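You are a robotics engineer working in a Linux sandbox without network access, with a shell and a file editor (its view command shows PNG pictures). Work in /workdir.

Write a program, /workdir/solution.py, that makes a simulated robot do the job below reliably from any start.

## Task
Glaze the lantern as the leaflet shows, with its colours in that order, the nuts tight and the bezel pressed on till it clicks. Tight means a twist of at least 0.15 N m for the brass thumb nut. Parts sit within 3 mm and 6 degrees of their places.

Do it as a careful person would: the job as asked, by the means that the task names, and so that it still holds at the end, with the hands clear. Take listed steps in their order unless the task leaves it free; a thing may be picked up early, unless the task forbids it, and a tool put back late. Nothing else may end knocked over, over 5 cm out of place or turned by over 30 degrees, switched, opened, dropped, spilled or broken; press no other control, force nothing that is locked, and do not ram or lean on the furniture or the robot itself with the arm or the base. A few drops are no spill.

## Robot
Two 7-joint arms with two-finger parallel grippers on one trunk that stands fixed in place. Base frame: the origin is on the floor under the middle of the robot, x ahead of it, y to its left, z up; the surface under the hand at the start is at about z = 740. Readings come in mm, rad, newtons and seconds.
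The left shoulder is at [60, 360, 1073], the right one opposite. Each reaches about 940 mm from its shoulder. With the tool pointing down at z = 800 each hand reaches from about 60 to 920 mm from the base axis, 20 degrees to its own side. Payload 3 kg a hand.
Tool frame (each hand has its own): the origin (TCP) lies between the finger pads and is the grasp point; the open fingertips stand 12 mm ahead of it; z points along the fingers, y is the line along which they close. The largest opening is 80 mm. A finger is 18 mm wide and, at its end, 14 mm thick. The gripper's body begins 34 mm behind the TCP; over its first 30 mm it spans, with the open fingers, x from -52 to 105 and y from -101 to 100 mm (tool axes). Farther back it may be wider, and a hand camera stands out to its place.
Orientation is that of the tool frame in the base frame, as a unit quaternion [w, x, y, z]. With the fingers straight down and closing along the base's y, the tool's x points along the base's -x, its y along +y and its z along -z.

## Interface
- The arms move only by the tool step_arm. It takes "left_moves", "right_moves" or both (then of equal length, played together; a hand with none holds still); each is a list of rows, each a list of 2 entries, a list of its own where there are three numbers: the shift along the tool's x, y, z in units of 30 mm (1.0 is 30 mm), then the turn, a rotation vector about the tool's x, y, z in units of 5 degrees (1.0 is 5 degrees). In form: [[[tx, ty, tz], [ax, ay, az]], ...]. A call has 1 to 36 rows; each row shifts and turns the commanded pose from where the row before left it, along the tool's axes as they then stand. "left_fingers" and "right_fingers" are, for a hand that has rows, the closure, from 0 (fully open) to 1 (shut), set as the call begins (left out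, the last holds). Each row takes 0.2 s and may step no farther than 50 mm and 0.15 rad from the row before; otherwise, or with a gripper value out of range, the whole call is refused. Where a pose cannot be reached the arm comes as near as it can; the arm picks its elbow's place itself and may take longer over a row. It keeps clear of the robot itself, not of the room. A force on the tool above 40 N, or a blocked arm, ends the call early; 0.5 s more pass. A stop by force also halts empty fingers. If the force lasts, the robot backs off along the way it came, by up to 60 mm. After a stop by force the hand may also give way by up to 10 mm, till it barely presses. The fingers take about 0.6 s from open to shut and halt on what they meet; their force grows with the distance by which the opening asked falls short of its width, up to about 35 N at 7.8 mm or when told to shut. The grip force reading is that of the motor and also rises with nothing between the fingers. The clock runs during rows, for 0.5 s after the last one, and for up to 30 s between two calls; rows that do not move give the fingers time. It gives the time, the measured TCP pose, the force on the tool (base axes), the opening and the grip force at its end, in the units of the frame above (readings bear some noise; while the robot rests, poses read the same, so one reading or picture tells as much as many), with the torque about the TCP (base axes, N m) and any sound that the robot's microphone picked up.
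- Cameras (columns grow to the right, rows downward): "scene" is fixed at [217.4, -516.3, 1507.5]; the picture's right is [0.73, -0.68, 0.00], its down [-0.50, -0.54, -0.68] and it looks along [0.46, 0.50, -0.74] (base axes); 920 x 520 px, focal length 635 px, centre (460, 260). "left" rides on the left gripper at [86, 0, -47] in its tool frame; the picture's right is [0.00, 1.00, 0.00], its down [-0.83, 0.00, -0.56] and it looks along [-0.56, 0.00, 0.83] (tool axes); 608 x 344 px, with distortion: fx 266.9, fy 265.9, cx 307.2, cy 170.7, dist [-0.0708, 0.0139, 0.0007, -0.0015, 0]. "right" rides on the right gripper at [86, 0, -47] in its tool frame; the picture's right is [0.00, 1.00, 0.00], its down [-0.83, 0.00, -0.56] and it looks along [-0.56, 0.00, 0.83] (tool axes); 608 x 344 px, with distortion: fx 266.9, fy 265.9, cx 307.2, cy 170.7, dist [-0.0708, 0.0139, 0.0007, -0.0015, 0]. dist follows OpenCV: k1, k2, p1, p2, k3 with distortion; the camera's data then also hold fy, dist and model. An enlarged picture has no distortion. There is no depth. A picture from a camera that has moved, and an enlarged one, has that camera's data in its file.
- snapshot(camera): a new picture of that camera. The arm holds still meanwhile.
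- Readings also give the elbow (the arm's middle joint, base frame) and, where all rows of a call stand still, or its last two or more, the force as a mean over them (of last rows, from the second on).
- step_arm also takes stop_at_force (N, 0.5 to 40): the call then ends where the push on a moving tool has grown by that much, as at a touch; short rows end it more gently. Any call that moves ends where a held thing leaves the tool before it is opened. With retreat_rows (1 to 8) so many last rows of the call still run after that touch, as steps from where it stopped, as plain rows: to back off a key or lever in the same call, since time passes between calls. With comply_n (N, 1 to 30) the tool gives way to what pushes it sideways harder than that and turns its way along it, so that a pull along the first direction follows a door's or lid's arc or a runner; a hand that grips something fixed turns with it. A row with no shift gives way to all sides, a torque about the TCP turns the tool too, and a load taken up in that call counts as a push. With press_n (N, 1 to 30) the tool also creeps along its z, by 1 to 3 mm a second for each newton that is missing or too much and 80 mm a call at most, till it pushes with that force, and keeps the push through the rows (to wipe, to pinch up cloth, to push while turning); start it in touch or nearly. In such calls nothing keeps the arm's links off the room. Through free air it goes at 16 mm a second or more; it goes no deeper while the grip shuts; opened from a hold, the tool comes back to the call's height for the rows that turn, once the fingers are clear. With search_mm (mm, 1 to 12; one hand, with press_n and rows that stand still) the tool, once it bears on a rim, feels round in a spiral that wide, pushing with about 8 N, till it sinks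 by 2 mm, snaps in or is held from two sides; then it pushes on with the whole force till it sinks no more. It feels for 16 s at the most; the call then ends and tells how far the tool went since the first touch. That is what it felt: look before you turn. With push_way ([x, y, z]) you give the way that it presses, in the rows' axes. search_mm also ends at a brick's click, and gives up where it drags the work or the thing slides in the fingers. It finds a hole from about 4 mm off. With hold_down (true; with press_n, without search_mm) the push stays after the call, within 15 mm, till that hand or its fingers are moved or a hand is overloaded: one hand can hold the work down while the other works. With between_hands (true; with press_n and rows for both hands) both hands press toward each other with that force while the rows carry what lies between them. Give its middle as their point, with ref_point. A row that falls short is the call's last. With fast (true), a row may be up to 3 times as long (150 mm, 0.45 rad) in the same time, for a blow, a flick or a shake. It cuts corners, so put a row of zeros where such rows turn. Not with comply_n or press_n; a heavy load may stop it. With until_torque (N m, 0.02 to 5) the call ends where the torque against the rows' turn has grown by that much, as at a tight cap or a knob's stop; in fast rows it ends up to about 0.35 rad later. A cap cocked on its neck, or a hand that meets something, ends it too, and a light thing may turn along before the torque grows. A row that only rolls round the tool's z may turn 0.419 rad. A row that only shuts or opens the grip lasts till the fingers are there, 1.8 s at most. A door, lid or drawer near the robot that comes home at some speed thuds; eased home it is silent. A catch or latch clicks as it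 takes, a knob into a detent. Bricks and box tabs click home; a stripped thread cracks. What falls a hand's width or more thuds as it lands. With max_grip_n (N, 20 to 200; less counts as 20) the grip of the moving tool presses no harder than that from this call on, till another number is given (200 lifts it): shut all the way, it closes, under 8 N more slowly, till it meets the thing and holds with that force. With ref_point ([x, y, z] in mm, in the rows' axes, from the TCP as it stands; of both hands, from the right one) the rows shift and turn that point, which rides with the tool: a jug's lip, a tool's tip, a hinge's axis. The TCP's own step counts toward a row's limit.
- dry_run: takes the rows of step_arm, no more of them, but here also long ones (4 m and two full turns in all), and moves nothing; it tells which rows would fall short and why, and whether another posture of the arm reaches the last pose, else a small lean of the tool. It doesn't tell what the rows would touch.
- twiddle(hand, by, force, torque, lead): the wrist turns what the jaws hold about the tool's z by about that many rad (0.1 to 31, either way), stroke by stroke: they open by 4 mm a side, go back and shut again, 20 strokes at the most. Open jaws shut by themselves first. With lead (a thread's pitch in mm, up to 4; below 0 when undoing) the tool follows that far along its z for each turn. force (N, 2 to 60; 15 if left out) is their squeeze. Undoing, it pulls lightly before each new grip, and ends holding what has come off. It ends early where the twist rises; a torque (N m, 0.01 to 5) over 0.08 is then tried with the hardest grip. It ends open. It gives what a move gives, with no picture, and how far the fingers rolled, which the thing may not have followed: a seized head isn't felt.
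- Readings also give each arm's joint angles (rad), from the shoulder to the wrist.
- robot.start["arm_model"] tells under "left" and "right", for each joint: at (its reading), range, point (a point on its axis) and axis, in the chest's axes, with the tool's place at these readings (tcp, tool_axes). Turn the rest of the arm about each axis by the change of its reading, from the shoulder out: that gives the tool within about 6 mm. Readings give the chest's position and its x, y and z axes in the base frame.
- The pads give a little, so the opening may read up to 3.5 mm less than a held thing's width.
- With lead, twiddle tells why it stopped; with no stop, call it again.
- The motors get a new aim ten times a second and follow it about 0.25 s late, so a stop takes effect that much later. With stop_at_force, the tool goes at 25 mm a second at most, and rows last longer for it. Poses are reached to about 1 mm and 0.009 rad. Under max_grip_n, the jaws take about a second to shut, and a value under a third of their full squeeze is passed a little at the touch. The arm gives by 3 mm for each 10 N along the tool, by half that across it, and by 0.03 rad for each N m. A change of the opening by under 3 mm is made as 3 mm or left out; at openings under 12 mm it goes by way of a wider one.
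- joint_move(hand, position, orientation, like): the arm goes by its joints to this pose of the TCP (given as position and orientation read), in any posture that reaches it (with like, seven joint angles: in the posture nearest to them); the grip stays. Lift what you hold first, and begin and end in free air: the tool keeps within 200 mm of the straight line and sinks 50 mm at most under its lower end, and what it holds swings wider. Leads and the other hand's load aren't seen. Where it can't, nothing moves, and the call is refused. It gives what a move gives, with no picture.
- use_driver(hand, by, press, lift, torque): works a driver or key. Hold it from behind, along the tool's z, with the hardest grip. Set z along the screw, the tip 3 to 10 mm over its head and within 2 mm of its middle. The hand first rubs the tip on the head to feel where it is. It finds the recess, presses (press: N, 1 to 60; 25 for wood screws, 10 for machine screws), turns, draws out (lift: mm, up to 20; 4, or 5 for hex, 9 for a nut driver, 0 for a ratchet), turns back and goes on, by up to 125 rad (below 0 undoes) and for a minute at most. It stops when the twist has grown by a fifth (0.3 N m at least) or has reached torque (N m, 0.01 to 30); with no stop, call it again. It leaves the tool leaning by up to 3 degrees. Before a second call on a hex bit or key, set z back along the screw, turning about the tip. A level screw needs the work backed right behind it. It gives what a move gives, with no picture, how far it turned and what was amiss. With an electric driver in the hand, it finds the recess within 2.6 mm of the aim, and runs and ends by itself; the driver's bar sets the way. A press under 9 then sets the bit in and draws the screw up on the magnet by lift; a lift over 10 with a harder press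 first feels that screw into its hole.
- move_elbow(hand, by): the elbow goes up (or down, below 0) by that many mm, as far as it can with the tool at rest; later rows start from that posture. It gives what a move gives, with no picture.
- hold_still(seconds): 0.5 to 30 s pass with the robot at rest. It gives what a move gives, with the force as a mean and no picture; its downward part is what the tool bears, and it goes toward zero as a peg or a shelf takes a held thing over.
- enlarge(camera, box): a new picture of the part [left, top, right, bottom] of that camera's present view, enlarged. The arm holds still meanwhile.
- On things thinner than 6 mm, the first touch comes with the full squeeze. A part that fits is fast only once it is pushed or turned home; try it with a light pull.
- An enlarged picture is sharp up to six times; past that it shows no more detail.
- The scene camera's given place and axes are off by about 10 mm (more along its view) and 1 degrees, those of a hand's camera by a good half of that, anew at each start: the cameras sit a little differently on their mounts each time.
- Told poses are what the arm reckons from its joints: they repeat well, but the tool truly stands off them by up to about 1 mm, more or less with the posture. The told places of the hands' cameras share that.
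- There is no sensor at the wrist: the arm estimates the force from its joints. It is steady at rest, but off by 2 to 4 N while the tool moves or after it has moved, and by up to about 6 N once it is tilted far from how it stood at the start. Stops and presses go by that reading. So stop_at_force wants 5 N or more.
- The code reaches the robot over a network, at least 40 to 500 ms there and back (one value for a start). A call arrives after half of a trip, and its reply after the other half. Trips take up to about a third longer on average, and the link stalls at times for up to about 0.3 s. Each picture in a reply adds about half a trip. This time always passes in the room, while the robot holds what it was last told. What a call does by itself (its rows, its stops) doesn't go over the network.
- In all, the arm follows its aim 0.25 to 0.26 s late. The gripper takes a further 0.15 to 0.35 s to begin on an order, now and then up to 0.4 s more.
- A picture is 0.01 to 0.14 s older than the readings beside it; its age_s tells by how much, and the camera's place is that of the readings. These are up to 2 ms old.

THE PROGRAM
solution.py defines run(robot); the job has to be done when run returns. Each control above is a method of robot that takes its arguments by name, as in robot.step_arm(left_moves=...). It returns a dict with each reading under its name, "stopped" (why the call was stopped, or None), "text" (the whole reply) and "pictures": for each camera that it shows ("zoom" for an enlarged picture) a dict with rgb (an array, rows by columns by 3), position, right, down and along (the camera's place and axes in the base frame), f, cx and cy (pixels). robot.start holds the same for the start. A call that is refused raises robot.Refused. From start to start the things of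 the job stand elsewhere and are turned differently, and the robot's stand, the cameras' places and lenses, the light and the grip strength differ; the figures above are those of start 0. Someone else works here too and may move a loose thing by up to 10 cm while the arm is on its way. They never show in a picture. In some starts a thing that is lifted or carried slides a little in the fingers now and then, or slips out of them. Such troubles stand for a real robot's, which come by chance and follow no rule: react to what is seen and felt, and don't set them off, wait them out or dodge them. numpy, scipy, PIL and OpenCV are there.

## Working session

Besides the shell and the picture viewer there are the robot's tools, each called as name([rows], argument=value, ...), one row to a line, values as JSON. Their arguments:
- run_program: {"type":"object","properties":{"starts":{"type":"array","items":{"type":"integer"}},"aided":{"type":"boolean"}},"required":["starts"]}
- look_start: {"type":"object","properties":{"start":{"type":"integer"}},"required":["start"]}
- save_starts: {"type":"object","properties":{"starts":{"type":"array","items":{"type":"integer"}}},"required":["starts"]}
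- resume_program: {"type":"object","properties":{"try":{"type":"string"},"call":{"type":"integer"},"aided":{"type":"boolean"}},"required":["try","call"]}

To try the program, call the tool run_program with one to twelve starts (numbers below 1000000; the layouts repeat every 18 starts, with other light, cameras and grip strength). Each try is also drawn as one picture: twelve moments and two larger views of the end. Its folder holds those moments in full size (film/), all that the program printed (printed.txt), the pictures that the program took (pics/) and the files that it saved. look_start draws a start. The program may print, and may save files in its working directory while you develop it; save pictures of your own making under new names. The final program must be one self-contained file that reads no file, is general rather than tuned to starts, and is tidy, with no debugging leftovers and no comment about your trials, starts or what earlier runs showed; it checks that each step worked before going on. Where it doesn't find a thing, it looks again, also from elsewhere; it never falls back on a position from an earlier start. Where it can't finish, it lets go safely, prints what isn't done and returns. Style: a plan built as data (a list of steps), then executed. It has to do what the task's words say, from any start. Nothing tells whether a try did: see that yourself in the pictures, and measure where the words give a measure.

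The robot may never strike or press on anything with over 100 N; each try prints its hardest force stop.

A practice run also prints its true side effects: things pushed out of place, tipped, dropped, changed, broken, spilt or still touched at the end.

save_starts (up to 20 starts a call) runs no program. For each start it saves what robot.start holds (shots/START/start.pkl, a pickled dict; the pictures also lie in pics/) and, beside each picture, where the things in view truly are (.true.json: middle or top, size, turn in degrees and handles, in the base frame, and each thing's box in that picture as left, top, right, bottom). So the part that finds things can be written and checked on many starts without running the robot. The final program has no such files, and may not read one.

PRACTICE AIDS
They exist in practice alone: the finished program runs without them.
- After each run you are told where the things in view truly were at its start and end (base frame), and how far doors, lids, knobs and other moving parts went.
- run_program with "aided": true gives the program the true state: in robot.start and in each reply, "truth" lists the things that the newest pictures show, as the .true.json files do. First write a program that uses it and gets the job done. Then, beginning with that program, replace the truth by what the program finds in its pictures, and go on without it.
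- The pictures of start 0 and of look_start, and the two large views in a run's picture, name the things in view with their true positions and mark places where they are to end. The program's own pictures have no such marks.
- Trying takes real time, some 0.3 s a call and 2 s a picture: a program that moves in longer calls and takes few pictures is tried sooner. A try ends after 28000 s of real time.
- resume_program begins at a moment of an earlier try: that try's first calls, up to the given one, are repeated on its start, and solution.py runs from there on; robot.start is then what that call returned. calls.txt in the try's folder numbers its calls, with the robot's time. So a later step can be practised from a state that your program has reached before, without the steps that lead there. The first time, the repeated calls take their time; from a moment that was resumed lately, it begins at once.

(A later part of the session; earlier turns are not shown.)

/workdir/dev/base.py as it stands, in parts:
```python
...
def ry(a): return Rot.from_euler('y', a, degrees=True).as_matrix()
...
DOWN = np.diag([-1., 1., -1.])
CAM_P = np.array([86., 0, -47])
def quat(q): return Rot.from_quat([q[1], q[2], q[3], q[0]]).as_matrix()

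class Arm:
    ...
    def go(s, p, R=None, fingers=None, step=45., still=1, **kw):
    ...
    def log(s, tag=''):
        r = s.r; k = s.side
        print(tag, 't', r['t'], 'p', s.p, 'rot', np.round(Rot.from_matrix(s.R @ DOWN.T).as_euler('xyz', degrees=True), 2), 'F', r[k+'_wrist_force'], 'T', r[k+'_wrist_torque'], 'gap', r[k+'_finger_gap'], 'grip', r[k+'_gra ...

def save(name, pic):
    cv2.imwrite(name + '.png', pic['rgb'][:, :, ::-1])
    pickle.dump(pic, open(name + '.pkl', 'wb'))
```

View /tmp/a.png

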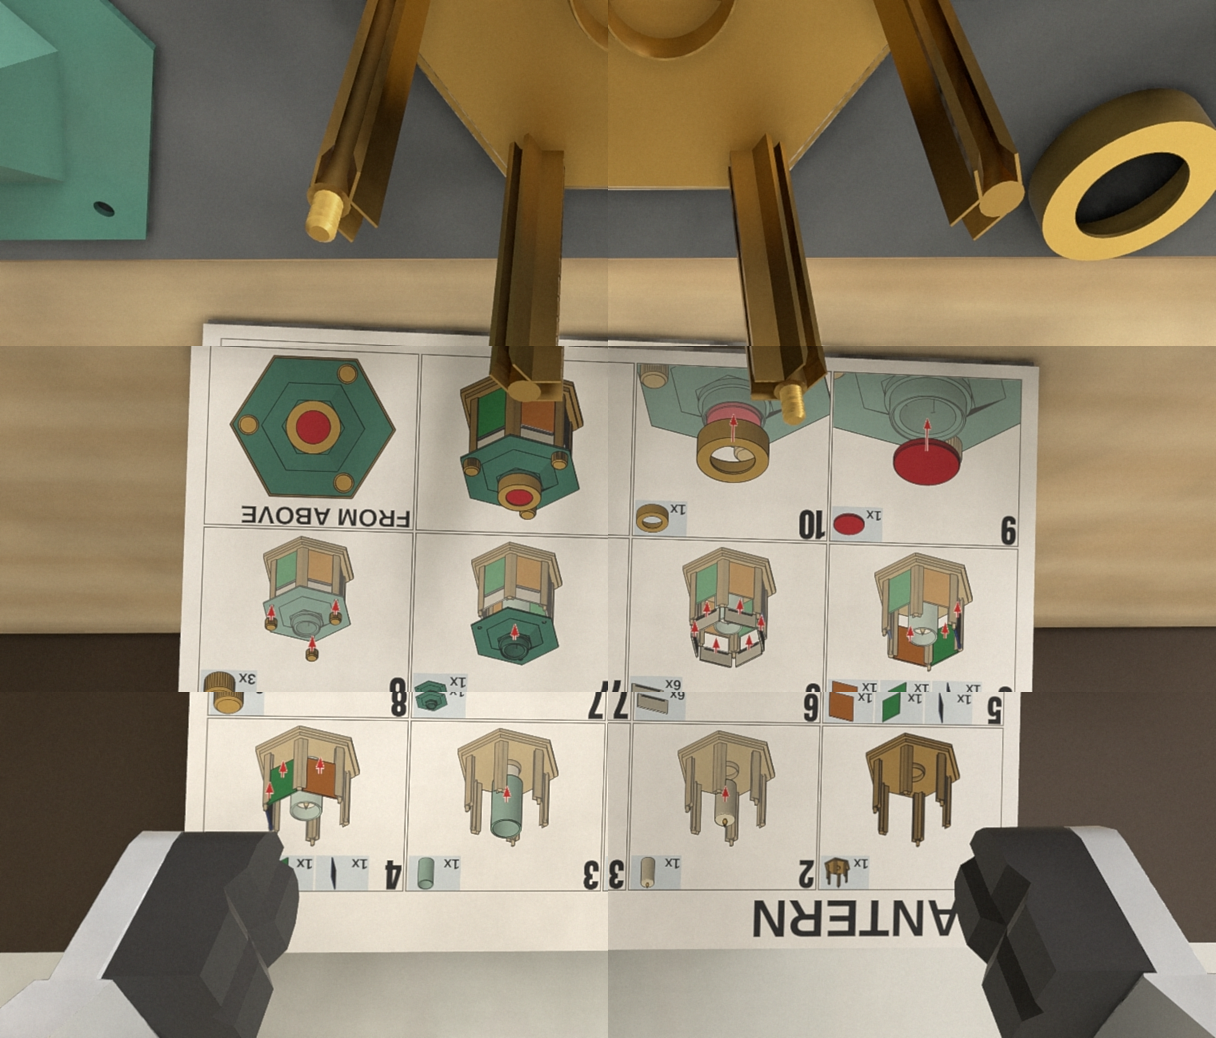

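View /workdir/runs/002_start0/framez.png

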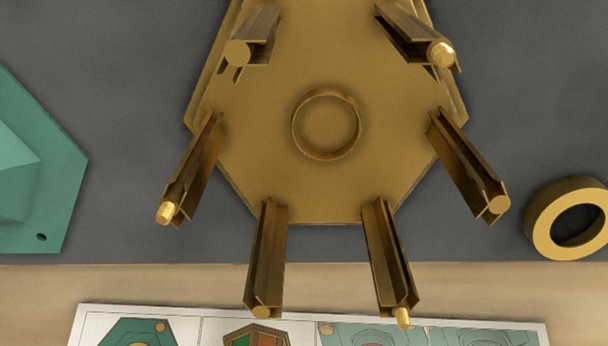

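View /workdir/runs/002_start0/film.png

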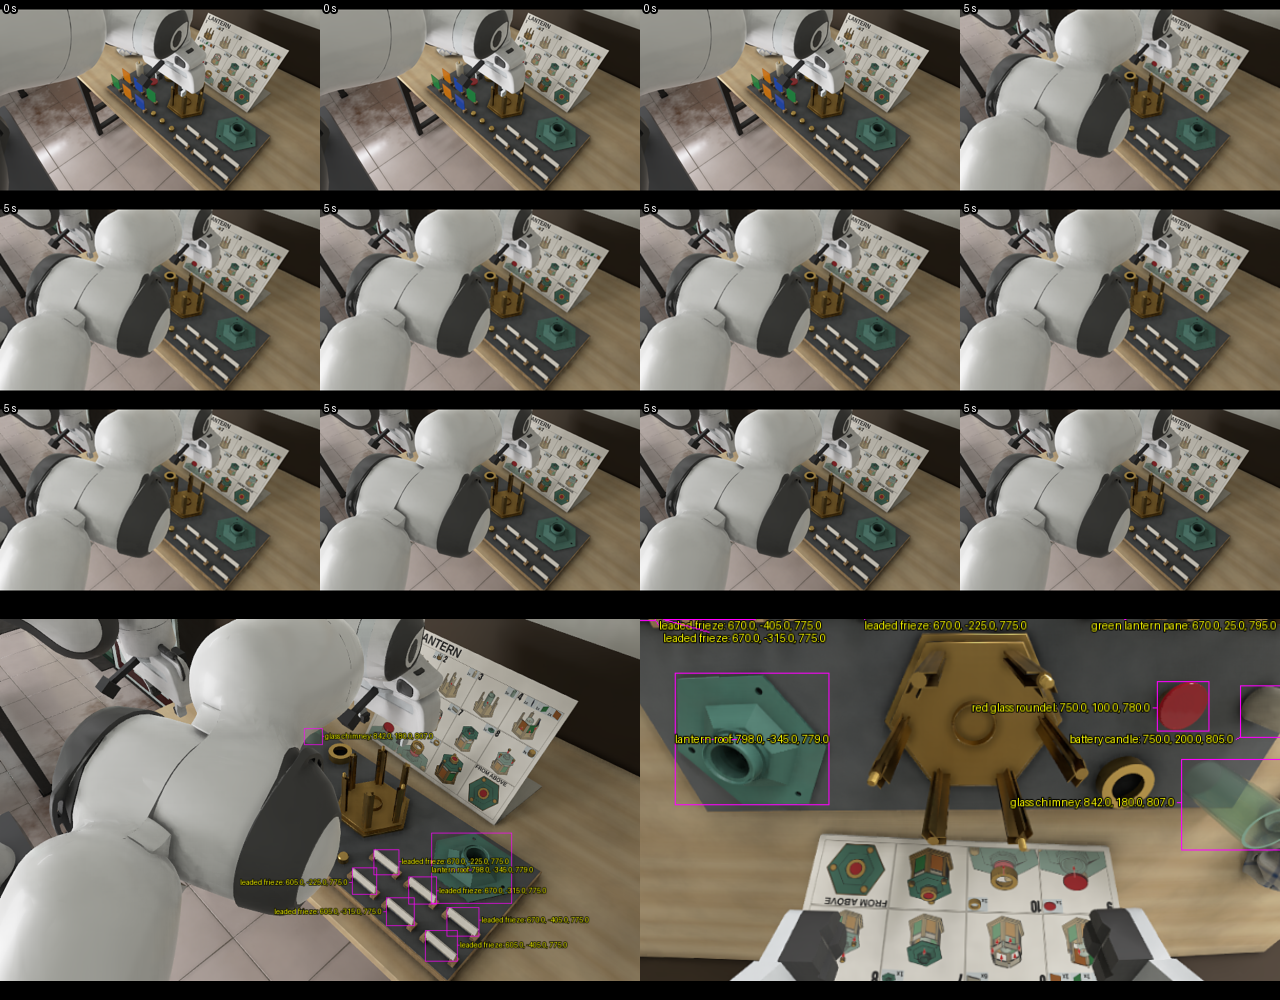

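```bash
cd /workdir; cat > dev/e2.py <<'EOF'
def proj(pic, P):
    d = np.array(P, float) - pic['position']
    x, y = d @ pic['right'] / (d @ pic['along']), d @ pic['down'] / (d @ pic['along'])
    if 'dist' in pic:
        k1, k2, p1, p2, k3 = pic['dist']; r2 = x*x + y*y
        g = 1 + k1*r2 + k2*r2*r2
        x, y = x*g + 2*p1*x*y + p2*(r2+2*x*x), y*g + p1*(r2+2*y*y) + 2*p2*x*y
    return pic['cx'] + pic['f']*x, pic['cy'] + pic.get('fy', pic['f'])*y
def zoom(robot, side, name, u, v, k):
    w, h = 608/k, 344/k
    r = robot.enlarge(camera=side, box=[int(u-w/2), int(v-h/2), int(u+w/2), int(v+h/2)])
    save(name, r['pictures']['zoom'])
def run(robot):
    L, Rr = Arm(robot, 'left'), Arm(robot, 'right')
    r = Rr.go([790, -110, 1000], ry(-30) @ DOWN, fingers=0)
    Rr.log()
    r = Rr.go([790, -110, 1020], ry(-22) @ DOWN, fingers=0)
    r = robot.snapshot(camera='right'); save('leaf', r['pictures']['right'])
    for j, v in enumerate((110, 165, 220, 275)):
        for i, u in enumerate((190, 265, 340, 415)):
            zoom(robot, 'right', f'leaf{j}{i}', u, v, 5)
    r = Rr.go([790, -110, 1040], ry(-42) @ DOWN, fingers=0)
    r = robot.snapshot(camera='right'); save('leafb', r['pictures']['right'])
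    for j, v in enumerate((100, 160)):
        for i, u in enumerate((190, 265, 340, 415)):
            zoom(robot, 'right', f'leafb{j}{i}', u, v, 5)
EOF
cat dev/base.py dev/e2.py > solution.py
```

```text
(no output)
```

run_program(starts=[0])

```text
start 0: the program ran to its end; ended at 9 s after 29 calls; force stops 0; side effects: none; picture: runs/003_start0/film.png
truly, at the start (base frame, mm): battery candle middle [750.0, 200.0, 805.0], turned 0.0 degrees; glass chimney middle [842.0, 180.0, 807.0], turned 0.0 degrees; orange lantern pane middle [670.0, 205.0, 795.0], turned -90.0 degrees; leaded frieze middle [670.0, -405.0, 775.0], turned -90.0 degrees; green lantern pane middle [670.0, 25.0, 795.0], turned -90.0 degrees; leaded frieze middle [670.0, -225.0, 775.0], turned -90.0 degrees; blue lantern pane middle [670.0, 115.0, 795.0], turned -90.0 degrees; leaded frieze middle [670.0, -315.0, 775.0], turned -90.0 degrees; orange lantern pane middle [605.0, 115.0, 795.0], turned -90.0 degrees; leaded frieze middle [605.0, -315.0, 775.0], turned -90.0 degrees; green lantern pane middle [605.0, 205.0, 795.0], turned -90.0 degrees; leaded frieze middle [605.0, -405.0, 775.0], turned -90.0 degrees; blue lantern pane middle [605.0, 25.0, 795.0], turned -90.0 degrees; leaded frieze middle [605.0, -225.0, 775.0], turned -90.0 degrees; lantern roof middle [798.0, -345.0, 779.0], turned -90.0 degrees; red glass roundel middle [750.0, 100.0, 780.0], turned 0.0 degrees
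truly, at the end (base frame, mm): battery candle middle [750.0, 200.0, 805.0], turned 0.0 degrees; glass chimney middle [842.0, 180.0, 807.0], turned 0.0 degrees; orange lantern pane middle [670.0, 205.0, 795.0], turned -90.0 degrees; leaded frieze middle [670.0, -405.0, 775.0], turned -90.0 degrees; green lantern pane middle [670.0, 25.0, 795.0], turned -90.0 degrees; leaded frieze middle [670.0, -225.0, 775.0], turned -90.0 degrees; blue lantern pane middle [670.0, 115.0, 795.0], turned -90.0 degrees; leaded frieze middle [670.0, -315.0, 775.0], turned -90.0 degrees; orange lantern pane middle [605.0, 115.0, 795.0], turned -90.0 degrees; leaded frieze middle [605.0, -315.0, 775.0], turned -90.0 degrees; green lantern pane middle [605.0, 205.0, 795.0], turned -90.0 degrees; leaded frieze middle [605.0, -405.0, 775.0], turned -90.0 degrees; blue lantern pane middle [605.0, 25.0, 795.0], turned -90.0 degrees; leaded frieze middle [605.0, -225.0, 775.0], turned -90.0 degrees; lantern roof middle [798.0, -345.0, 779.0], turned -90.0 degrees; red glass roundel middle [750.0, 100.0, 780.0], turned 0.0 degrees
 t 2.2 p [ 789.7 -109.8 1001.1] rot [  0.09 -30.27   0.09] F [1.1, 0.0, -2.5] T [-0.09, 0.08, 0.03] gap 79.9 grip 0.0 J [0.33, 0.555, 0.01, 1.632, -0.374, 0.482, 0.625] stop None
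```

```bash
cd /workdir/runs/003_start0; python3 -c "
from PIL import Image
W=Image.new('RGB',(608*4,346*4))
for j in range(4):
  for i in range(4): W.paste(Image.open(f'leaf{j}{i}.png'),(i*608,j*346))
W.rotate(180).save('/tmp/a.png')
W=Image.new('RGB',(608*4,346*2))
for j in range(2):
  for i in range(4): W.paste(Image.open(f'leafb{j}{i}.png'),(i*608,j*346))
W.rotate(180).save('/tmp/b.png')
"
```

```text
(no output)
```

View /tmp/a.png

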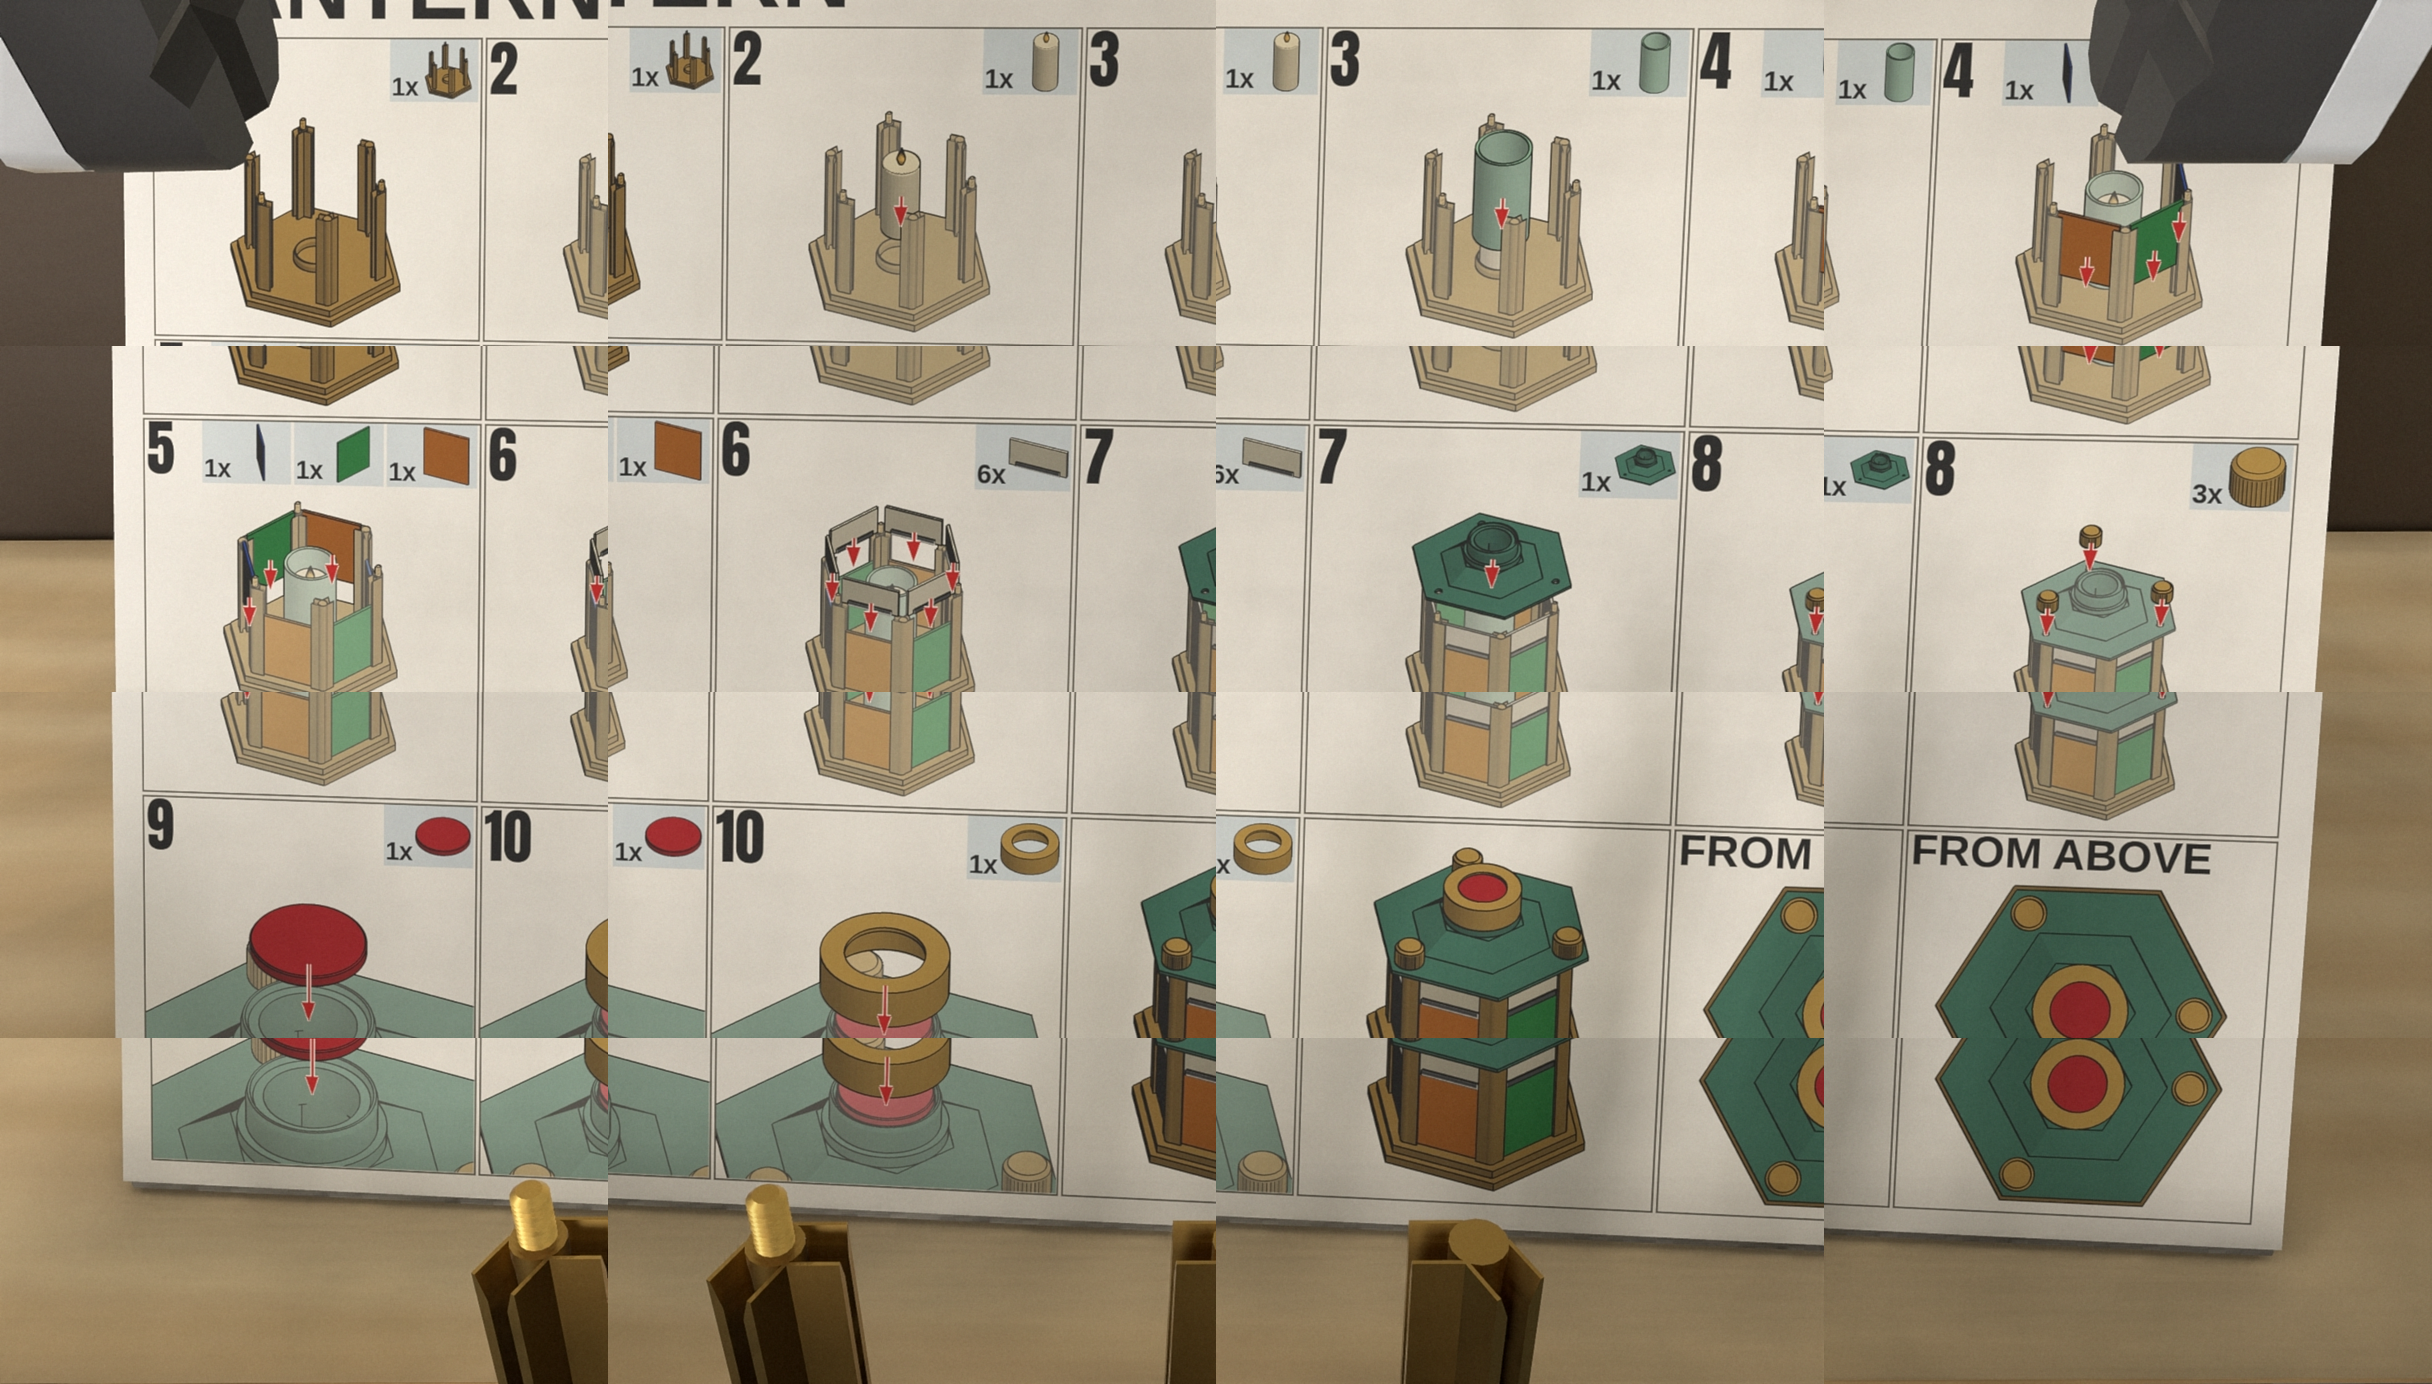

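```bash
cd /workdir; cat >> dev/base.py <<'EOF'

def proj(pic, P):
    d = np.array(P, float) - pic['position']
    x, y = d @ pic['right'] / (d @ pic['along']), d @ pic['down'] / (d @ pic['along'])
    if 'dist' in pic:
        k1, k2, p1, p2, k3 = pic['dist']; r2 = x*x + y*y
        g = 1 + k1*r2 + k2*r2*r2
        x, y = x*g + 2*p1*x*y + p2*(r2+2*x*x), y*g + p1*(r2+2*y*y) + 2*p2*x*y
    return pic['cx'] + pic['f']*x, pic['cy'] + pic.get('fy', pic['f'])*y
def campic(arm):
    p0 = arm.robot.start['pictures'][arm.side]
    R0 = quat(arm.robot.start[arm.side + '_orientation']); t0 = np.array(arm.robot.start[arm.side + '_position'])
    M = arm.R @ R0.T
    d = dict(p0); d['position'] = arm.p + M @ (p0['position'] - t0)
    for k in ('right', 'down', 'along'): d[k] = M @ p0[k]
    return d
def zoomat(arm, name, P, k):
    u, v = proj(campic(arm), P)
    w, h = 608/k, 344/k
    u = min(max(u, w/2), 608 - w/2); v = min(max(v, h/2), 344 - h/2)
    r = arm.robot.enlarge(camera=arm.side, box=[int(u-w/2), int(v-h/2), int(u+w/2), int(v+h/2)])
    pic = r['pictures']['zoom']; pic['tcp'] = np.array(r[arm.side + '_position']); pic['q'] = r[arm.side + '_orientation']
    save(name, pic)
    return pic
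def camto(arm, C, R, **kw):
    return arm.go(np.array(C, float) - R @ CAM_P, R, **kw)
EOF
cat > dev/e3.py <<'EOF'
def run(robot):
    L, Rr = Arm(robot, 'left'), Arm(robot, 'right')
    L.go([480, 450, 1050], DOWN)
    T = ry(15) @ DOWN
    camto(Rr, [772, -100, 1050], T); Rr.log()
    zoomat(Rr, 'top', [772, -100, 860], 2)
    for i in range(6):
        a = np.radians(30 + 60*i)
        P = np.array([772 + 70*np.cos(a), -100 + 70*np.sin(a), 880])
        camto(Rr, P + [0, 0, 130], T); 
        zoomat(Rr, f'post{i}', P, 4)
    camto(Rr, [620, -100, 980], DOWN)
    for i in range(6):
        a = np.radians(30 + 60*i)
        P = np.array([772 + 70*np.cos(a), -100 + 70*np.sin(a), 880])
        zoomat(Rr, f'side{i}', P, 5)
    zoomat(Rr, 'cup', [772, -100, 780], 4)
    camto(Rr, [520, -100, 900], DOWN)
    zoomat(Rr, 'nuts', [605, -100, 770], 2)
    zoomat(Rr, 'nut', [605, -100, 770], 5)
    zoomat(Rr, 'base', [690, -100, 780], 2)
    camto(Rr, [500, -225, 880], DOWN)
    zoomat(Rr, 'frieze', [605, -225, 775], 3)
    camto(Rr, [605, -225, 900], T)
    zoomat(Rr, 'friezetop', [605, -225, 775], 3)
    camto(Rr, [680, -345, 920], DOWN)
    zoomat(Rr, 'roof', [798, -345, 780], 1.5)
    zoomat(Rr, 'neck', [798, -345, 790], 4)
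    camto(Rr, [798, -345, 980], T)
    zoomat(Rr, 'rooftop', [798, -345, 780], 1.5)
    zoomat(Rr, 'necktop', [798, -345, 790], 4)
    Rr.go([520, -350, 1050], DOWN)
    camto(L, [490, 25, 930], DOWN)
    zoomat(L, 'pane', [605, 25, 790], 2.5)
    camto(L, [605, 25, 960], T)
    zoomat(L, 'panetop', [605, 25, 790], 3)
    camto(L, [640, 100, 950], DOWN)
    zoomat(L, 'roundel', [750, 100, 775], 4)
    zoomat(L, 'candle', [750, 200, 805], 2)
    camto(L, [720, 100, 950], DOWN)
    zoomat(L, 'bezel', [835, 65, 775], 4)
    zoomat(L, 'chimney', [842, 180, 805], 2)
    camto(L, [800, 100, 1000], T)
    zoomat(L, 'alltop', [800, 100, 800], 1.5)
EOF
cat dev/base.py dev/e3.py > solution.py
cat > dev/mont.py <<'EOF'
import sys
from PIL import Image, ImageDraw
out, cols, files = sys.argv[1], int(sys.argv[2]), sys.argv[3:]
ims = [Image.open(f) for f in files]
w, h = max(i.width for i in ims), max(i.height for i in ims)
W = Image.new('RGB', (w*cols, h*((len(ims)+cols-1)//cols)))
for k, (i, f) in enumerate(zip(ims, files)):
    W.paste(i, (k % cols*w, k//cols*h)); ImageDraw.Draw(W).text((k % cols*w+3, k//cols*h+3), f[-40:], fill=(255, 0, 255))
W.save(out)
EOF
```

```text
(no output)
```

run_program(starts=[0])

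```text
start 0: the program crashed; ended at 4 s after 3 calls; force stops 0; side effects: none; picture: runs/004_start0/film.png
truly, at the start (base frame, mm): battery candle middle [750.0, 200.0, 805.0], turned 0.0 degrees; glass chimney middle [842.0, 180.0, 807.0], turned 0.0 degrees; orange lantern pane middle [670.0, 205.0, 795.0], turned -90.0 degrees; leaded frieze middle [670.0, -405.0, 775.0], turned -90.0 degrees; green lantern pane middle [670.0, 25.0, 795.0], turned -90.0 degrees; leaded frieze middle [670.0, -225.0, 775.0], turned -90.0 degrees; blue lantern pane middle [670.0, 115.0, 795.0], turned -90.0 degrees; leaded frieze middle [670.0, -315.0, 775.0], turned -90.0 degrees; orange lantern pane middle [605.0, 115.0, 795.0], turned -90.0 degrees; leaded frieze middle [605.0, -315.0, 775.0], turned -90.0 degrees; green lantern pane middle [605.0, 205.0, 795.0], turned -90.0 degrees; leaded frieze middle [605.0, -405.0, 775.0], turned -90.0 degrees; blue lantern pane middle [605.0, 25.0, 795.0], turned -90.0 degrees; leaded frieze middle [605.0, -225.0, 775.0], turned -90.0 degrees; lantern roof middle [798.0, -345.0, 779.0], turned -90.0 degrees; red glass roundel middle [750.0, 100.0, 780.0], turned 0.0 degrees
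truly, at the end (base frame, mm): battery candle middle [750.0, 200.0, 805.0], turned 0.0 degrees; glass chimney middle [842.0, 180.0, 807.0], turned 0.0 degrees; orange lantern pane middle [670.0, 205.0, 795.0], turned -90.0 degrees; leaded frieze middle [670.0, -405.0, 775.0], turned -90.0 degrees; green lantern pane middle [670.0, 25.0, 795.0], turned -90.0 degrees; leaded frieze middle [670.0, -225.0, 775.0], turned -90.0 degrees; blue lantern pane middle [670.0, 115.0, 795.0], turned -90.0 degrees; leaded frieze middle [670.0, -315.0, 775.0], turned -90.0 degrees; orange lantern pane middle [605.0, 115.0, 795.0], turned -90.0 degrees; leaded frieze middle [605.0, -315.0, 775.0], turned -90.0 degrees; green lantern pane middle [605.0, 205.0, 795.0], turned -90.0 degrees; leaded frieze middle [605.0, -405.0, 775.0], turned -90.0 degrees; blue lantern pane middle [605.0, 25.0, 795.0], turned -90.0 degrees; leaded frieze middle [605.0, -225.0, 775.0], turned -90.0 degrees; lantern roof middle [798.0, -345.0, 779.0], turned -90.0 degrees; red glass roundel middle [750.0, 100.0, 780.0], turned 0.0 degrees
 t 4.3 p [ 772.2 -122.8 1005.2] rot [1.000e-02 1.125e+01 1.200e-01] F [0.2, -1.1, -0.3] T [0.34, 0.25, 0.0] gap 79.9 grip 0.0 J [0.271, 1.052, 0.101, 0.562, -0.024, 1.714, 0.326] stop None
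Traceback (most recent call last):
  File "solution.py", line 81, in run
    zoomat(Rr, 'top', [772, -100, 860], 2)
    ~~~~~~^^^^^^^^^^^^^^^^^^^^^^^^^^^^^^^^
  File "solution.py", line 71, in zoomat
    pic = r['pictures']['zoom']; pic['tcp'] = np.array(r[arm.side + '_position']); pic['q'] = r[arm.side + '_orientation']
                                                       ~^^^^^^^^^^^^^^^^^^^^^^^^
KeyError: 'right_position'
```

```bash
cd /workdir; cat > dev/e3.py <<'EOF'
def run(robot):
    L, Rr = Arm(robot, 'left'), Arm(robot, 'right')
    L.go([480, 450, 1050], DOWN)
    T = ry(15) @ DOWN
    camto(Rr, [700, -100, 1030], DOWN); Rr.log()
    zoomat(Rr, 'top', [772, -100, 860], 1.6)
    for i in range(6):
        a = np.radians(30 + 60*i)
        P = np.array([772 + 70*np.cos(a), -100 + 70*np.sin(a), 880])
        zoomat(Rr, f'post{i}', P, 6)
    camto(Rr, [580, -100, 980], DOWN); Rr.log()
    for i in range(6):
        a = np.radians(30 + 60*i)
        P = np.array([772 + 70*np.cos(a), -100 + 70*np.sin(a), 880])
        zoomat(Rr, f'side{i}', P, 6)
    zoomat(Rr, 'cup', [772, -100, 780], 4)
    camto(Rr, [520, -100, 900], DOWN)
    zoomat(Rr, 'nuts', [605, -100, 770], 2)
    zoomat(Rr, 'nut', [605, -100, 770], 5)
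    zoomat(Rr, 'base', [690, -100, 780], 2)
    camto(Rr, [500, -225, 880], DOWN)
    zoomat(Rr, 'frieze', [605, -225, 775], 3)
    camto(Rr, [605, -225, 900], T)
    zoomat(Rr, 'friezetop', [605, -225, 775], 3)
    camto(Rr, [680, -345, 920], DOWN)
    zoomat(Rr, 'roof', [798, -345, 780], 1.5)
    zoomat(Rr, 'neck', [798, -345, 790], 4)
    camto(Rr, [760, -345, 980], DOWN); Rr.log()
    zoomat(Rr, 'rooftop', [798, -345, 780], 1.5)
    zoomat(Rr, 'necktop', [798, -345, 790], 4)
    Rr.go([520, -350, 1050], DOWN)
    camto(L, [490, 25, 930], DOWN)
    zoomat(L, 'pane', [605, 25, 790], 2.5)
    camto(L, [605, 25, 960], T)
    zoomat(L, 'panetop', [605, 25, 790], 3)
    camto(L, [640, 100, 950], DOWN)
    zoomat(L, 'roundel', [750, 100, 775], 4)
    zoomat(L, 'candle', [750, 200, 805], 2)
    camto(L, [700, 100, 950], DOWN); L.log()
    zoomat(L, 'bezel', [835, 65, 775], 4)
    zoomat(L, 'chimney', [842, 180, 805], 2)
    camto(L, [720, 100, 1000], DOWN); L.log()
    zoomat(L, 'alltop', [800, 100, 800], 1.5)
    for w in ([[[-5,0,0],[0,0,0]]], [[[0,0,0],[0,0,36]]], [[[0,0,0],[0,0,-36]]]):
        r = robot.dry_run(left_moves=w); print(r)
EOF
sed -i "s/pic\['tcp'\] = np.array(r\[arm.side + '_position'\]); pic\['q'\] = r\[arm.side + '_orientation'\]/pic['tcp'] = arm.p; pic['R'] = arm.R/" dev/base.py
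cat dev/base.py dev/e3.py > solution.py
```

```text
(no output)
```

run_program(starts=[0])

```text
start 0: the program ran to its end; ended at 31 s after 47 calls; force stops 0; side effects: none; picture: runs/005_start0/film.png
truly, at the start (base frame, mm): battery candle middle [750.0, 200.0, 805.0], turned 0.0 degrees; glass chimney middle [842.0, 180.0, 807.0], turned 0.0 degrees; orange lantern pane middle [670.0, 205.0, 795.0], turned -90.0 degrees; leaded frieze middle [670.0, -405.0, 775.0], turned -90.0 degrees; green lantern pane middle [670.0, 25.0, 795.0], turned -90.0 degrees; leaded frieze middle [670.0, -225.0, 775.0], turned -90.0 degrees; blue lantern pane middle [670.0, 115.0, 795.0], turned -90.0 degrees; leaded frieze middle [670.0, -315.0, 775.0], turned -90.0 degrees; orange lantern pane middle [605.0, 115.0, 795.0], turned -90.0 degrees; leaded frieze middle [605.0, -315.0, 775.0], turned -90.0 degrees; green lantern pane middle [605.0, 205.0, 795.0], turned -90.0 degrees; leaded frieze middle [605.0, -405.0, 775.0], turned -90.0 degrees; blue lantern pane middle [605.0, 25.0, 795.0], turned -90.0 degrees; leaded frieze middle [605.0, -225.0, 775.0], turned -90.0 degrees; lantern roof middle [798.0, -345.0, 779.0], turned -90.0 degrees; red glass roundel middle [750.0, 100.0, 780.0], turned 0.0 degrees
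truly, at the end (base frame, mm): battery candle middle [750.0, 200.0, 805.0], turned 0.0 degrees; glass chimney middle [842.0, 180.0, 807.0], turned 0.0 degrees; orange lantern pane middle [670.0, 205.0, 795.0], turned -90.0 degrees; leaded frieze middle [670.0, -405.0, 775.0], turned -90.0 degrees; green lantern pane middle [670.0, 25.0, 795.0], turned -90.0 degrees; leaded frieze middle [670.0, -225.0, 775.0], turned -90.0 degrees; blue lantern pane middle [670.0, 115.0, 795.0], turned -90.0 degrees; leaded frieze middle [670.0, -315.0, 775.0], turned -90.0 degrees; orange lantern pane middle [605.0, 115.0, 795.0], turned -90.0 degrees; leaded frieze middle [605.0, -315.0, 775.0], turned -90.0 degrees; green lantern pane middle [605.0, 205.0, 795.0], turned -90.0 degrees; leaded frieze middle [605.0, -405.0, 775.0], turned -90.0 degrees; blue lantern pane middle [605.0, 25.0, 795.0], turned -90.0 degrees; leaded frieze middle [605.0, -225.0, 775.0], turned -90.0 degrees; lantern roof middle [798.0, -345.0, 779.0], turned -90.0 degrees; red glass roundel middle [750.0, 100.0, 780.0], turned 0.0 degrees
 t 4.3 p [786.1 -99.7 982.9] rot [0.   0.11 0.11] F [-0.3, -1.2, -0.5] T [0.31, 0.18, 0.03] gap 79.9 grip 0.1 J [0.286, 0.853, 0.101, 1.007, -0.08, 1.288, 0.375] stop None
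 t 7.0 p [ 665.8 -100.1  933.5] rot [ 0.11 -0.34 -0.  ] F [-0.1, -1.6, 0.0] T [0.35, 0.22, 0.11] gap 79.9 grip 0.0 J [0.298, 0.482, 0.122, 1.766, -0.073, 0.894, 0.452] stop None
 t 16.6 p [ 845.7 -344.7  933.1] rot [-0.11 -0.   -0.34] F [0.2, -0.1, -0.3] T [0.04, 0.08, -0.08] gap 79.9 grip 0.1 J [0.0, 0.972, 0.038, 0.918, -0.035, 1.251, 0.037] stop None
 t 28.3 p [785.9  99.8 903.1] rot [-0.23 -0.11  0.  ] F [-0.2, -1.9, 0.4] T [0.21, 0.08, 0.07] gap 79.9 grip 0.0 J [0.276, 0.915, 0.108, 1.105, -0.093, 1.122, 0.384] stop None
 t 30.6 p [806.2  99.9 952.7] rot [-0.23 -0.23  0.  ] F [1.3, -4.1, -2.8] T [0.24, 0.22, 0.03] gap 79.9 grip 0.1 J [0.283, 0.988, 0.105, 0.845, -0.087, 1.307, 0.365] stop None
{'stopped': None, 'text': 'left hand would fall short: row 1 (row 1: the arm is stretched; short by 137.0 mm and 0.0 rad; no clear posture reaches the last pose from here)', 'left hand would fall short': 'row 1 (row 1: the arm is stretched; short by 137.0 mm and 0.0 rad; no clear posture reaches the last pose from here)', 'pictures': {}}
{'stopped': None, 'text': 'every row is in reach', 'every row is in reach': '', 'pictures': {}}
{'stopped': None, 'text': 'left hand would fall short: row 1 (row 1: joint 7 at its end (1 is at the shoulder); short by 1.0 mm and 1.082 rad; another posture of the arm reaches the last pose)', 'left hand would fall short': 'row 1 (row 1: joint 7 at its end (1 is at the shoulder); short by 1.0 mm and 1.082 rad; another posture of the arm reaches the last pose)', 'pictures': {}}
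```

```bash
cd /workdir/runs/005_start0; python3 ../../dev/mont.py /tmp/a.png 3 post?.png side?.png;  python3 ../../dev/mont.py /tmp/b.png 3 top.png cup.png base.png nuts.png nut.png frieze.png friezetop.png roof.png neck.png rooftop.png necktop.png pane.png;  python3 ../../dev/mont.py /tmp/c.png 3 panetop.png roundel.png candle.png bezel.png chimney.png alltop.png
```

```text
(no output)
```

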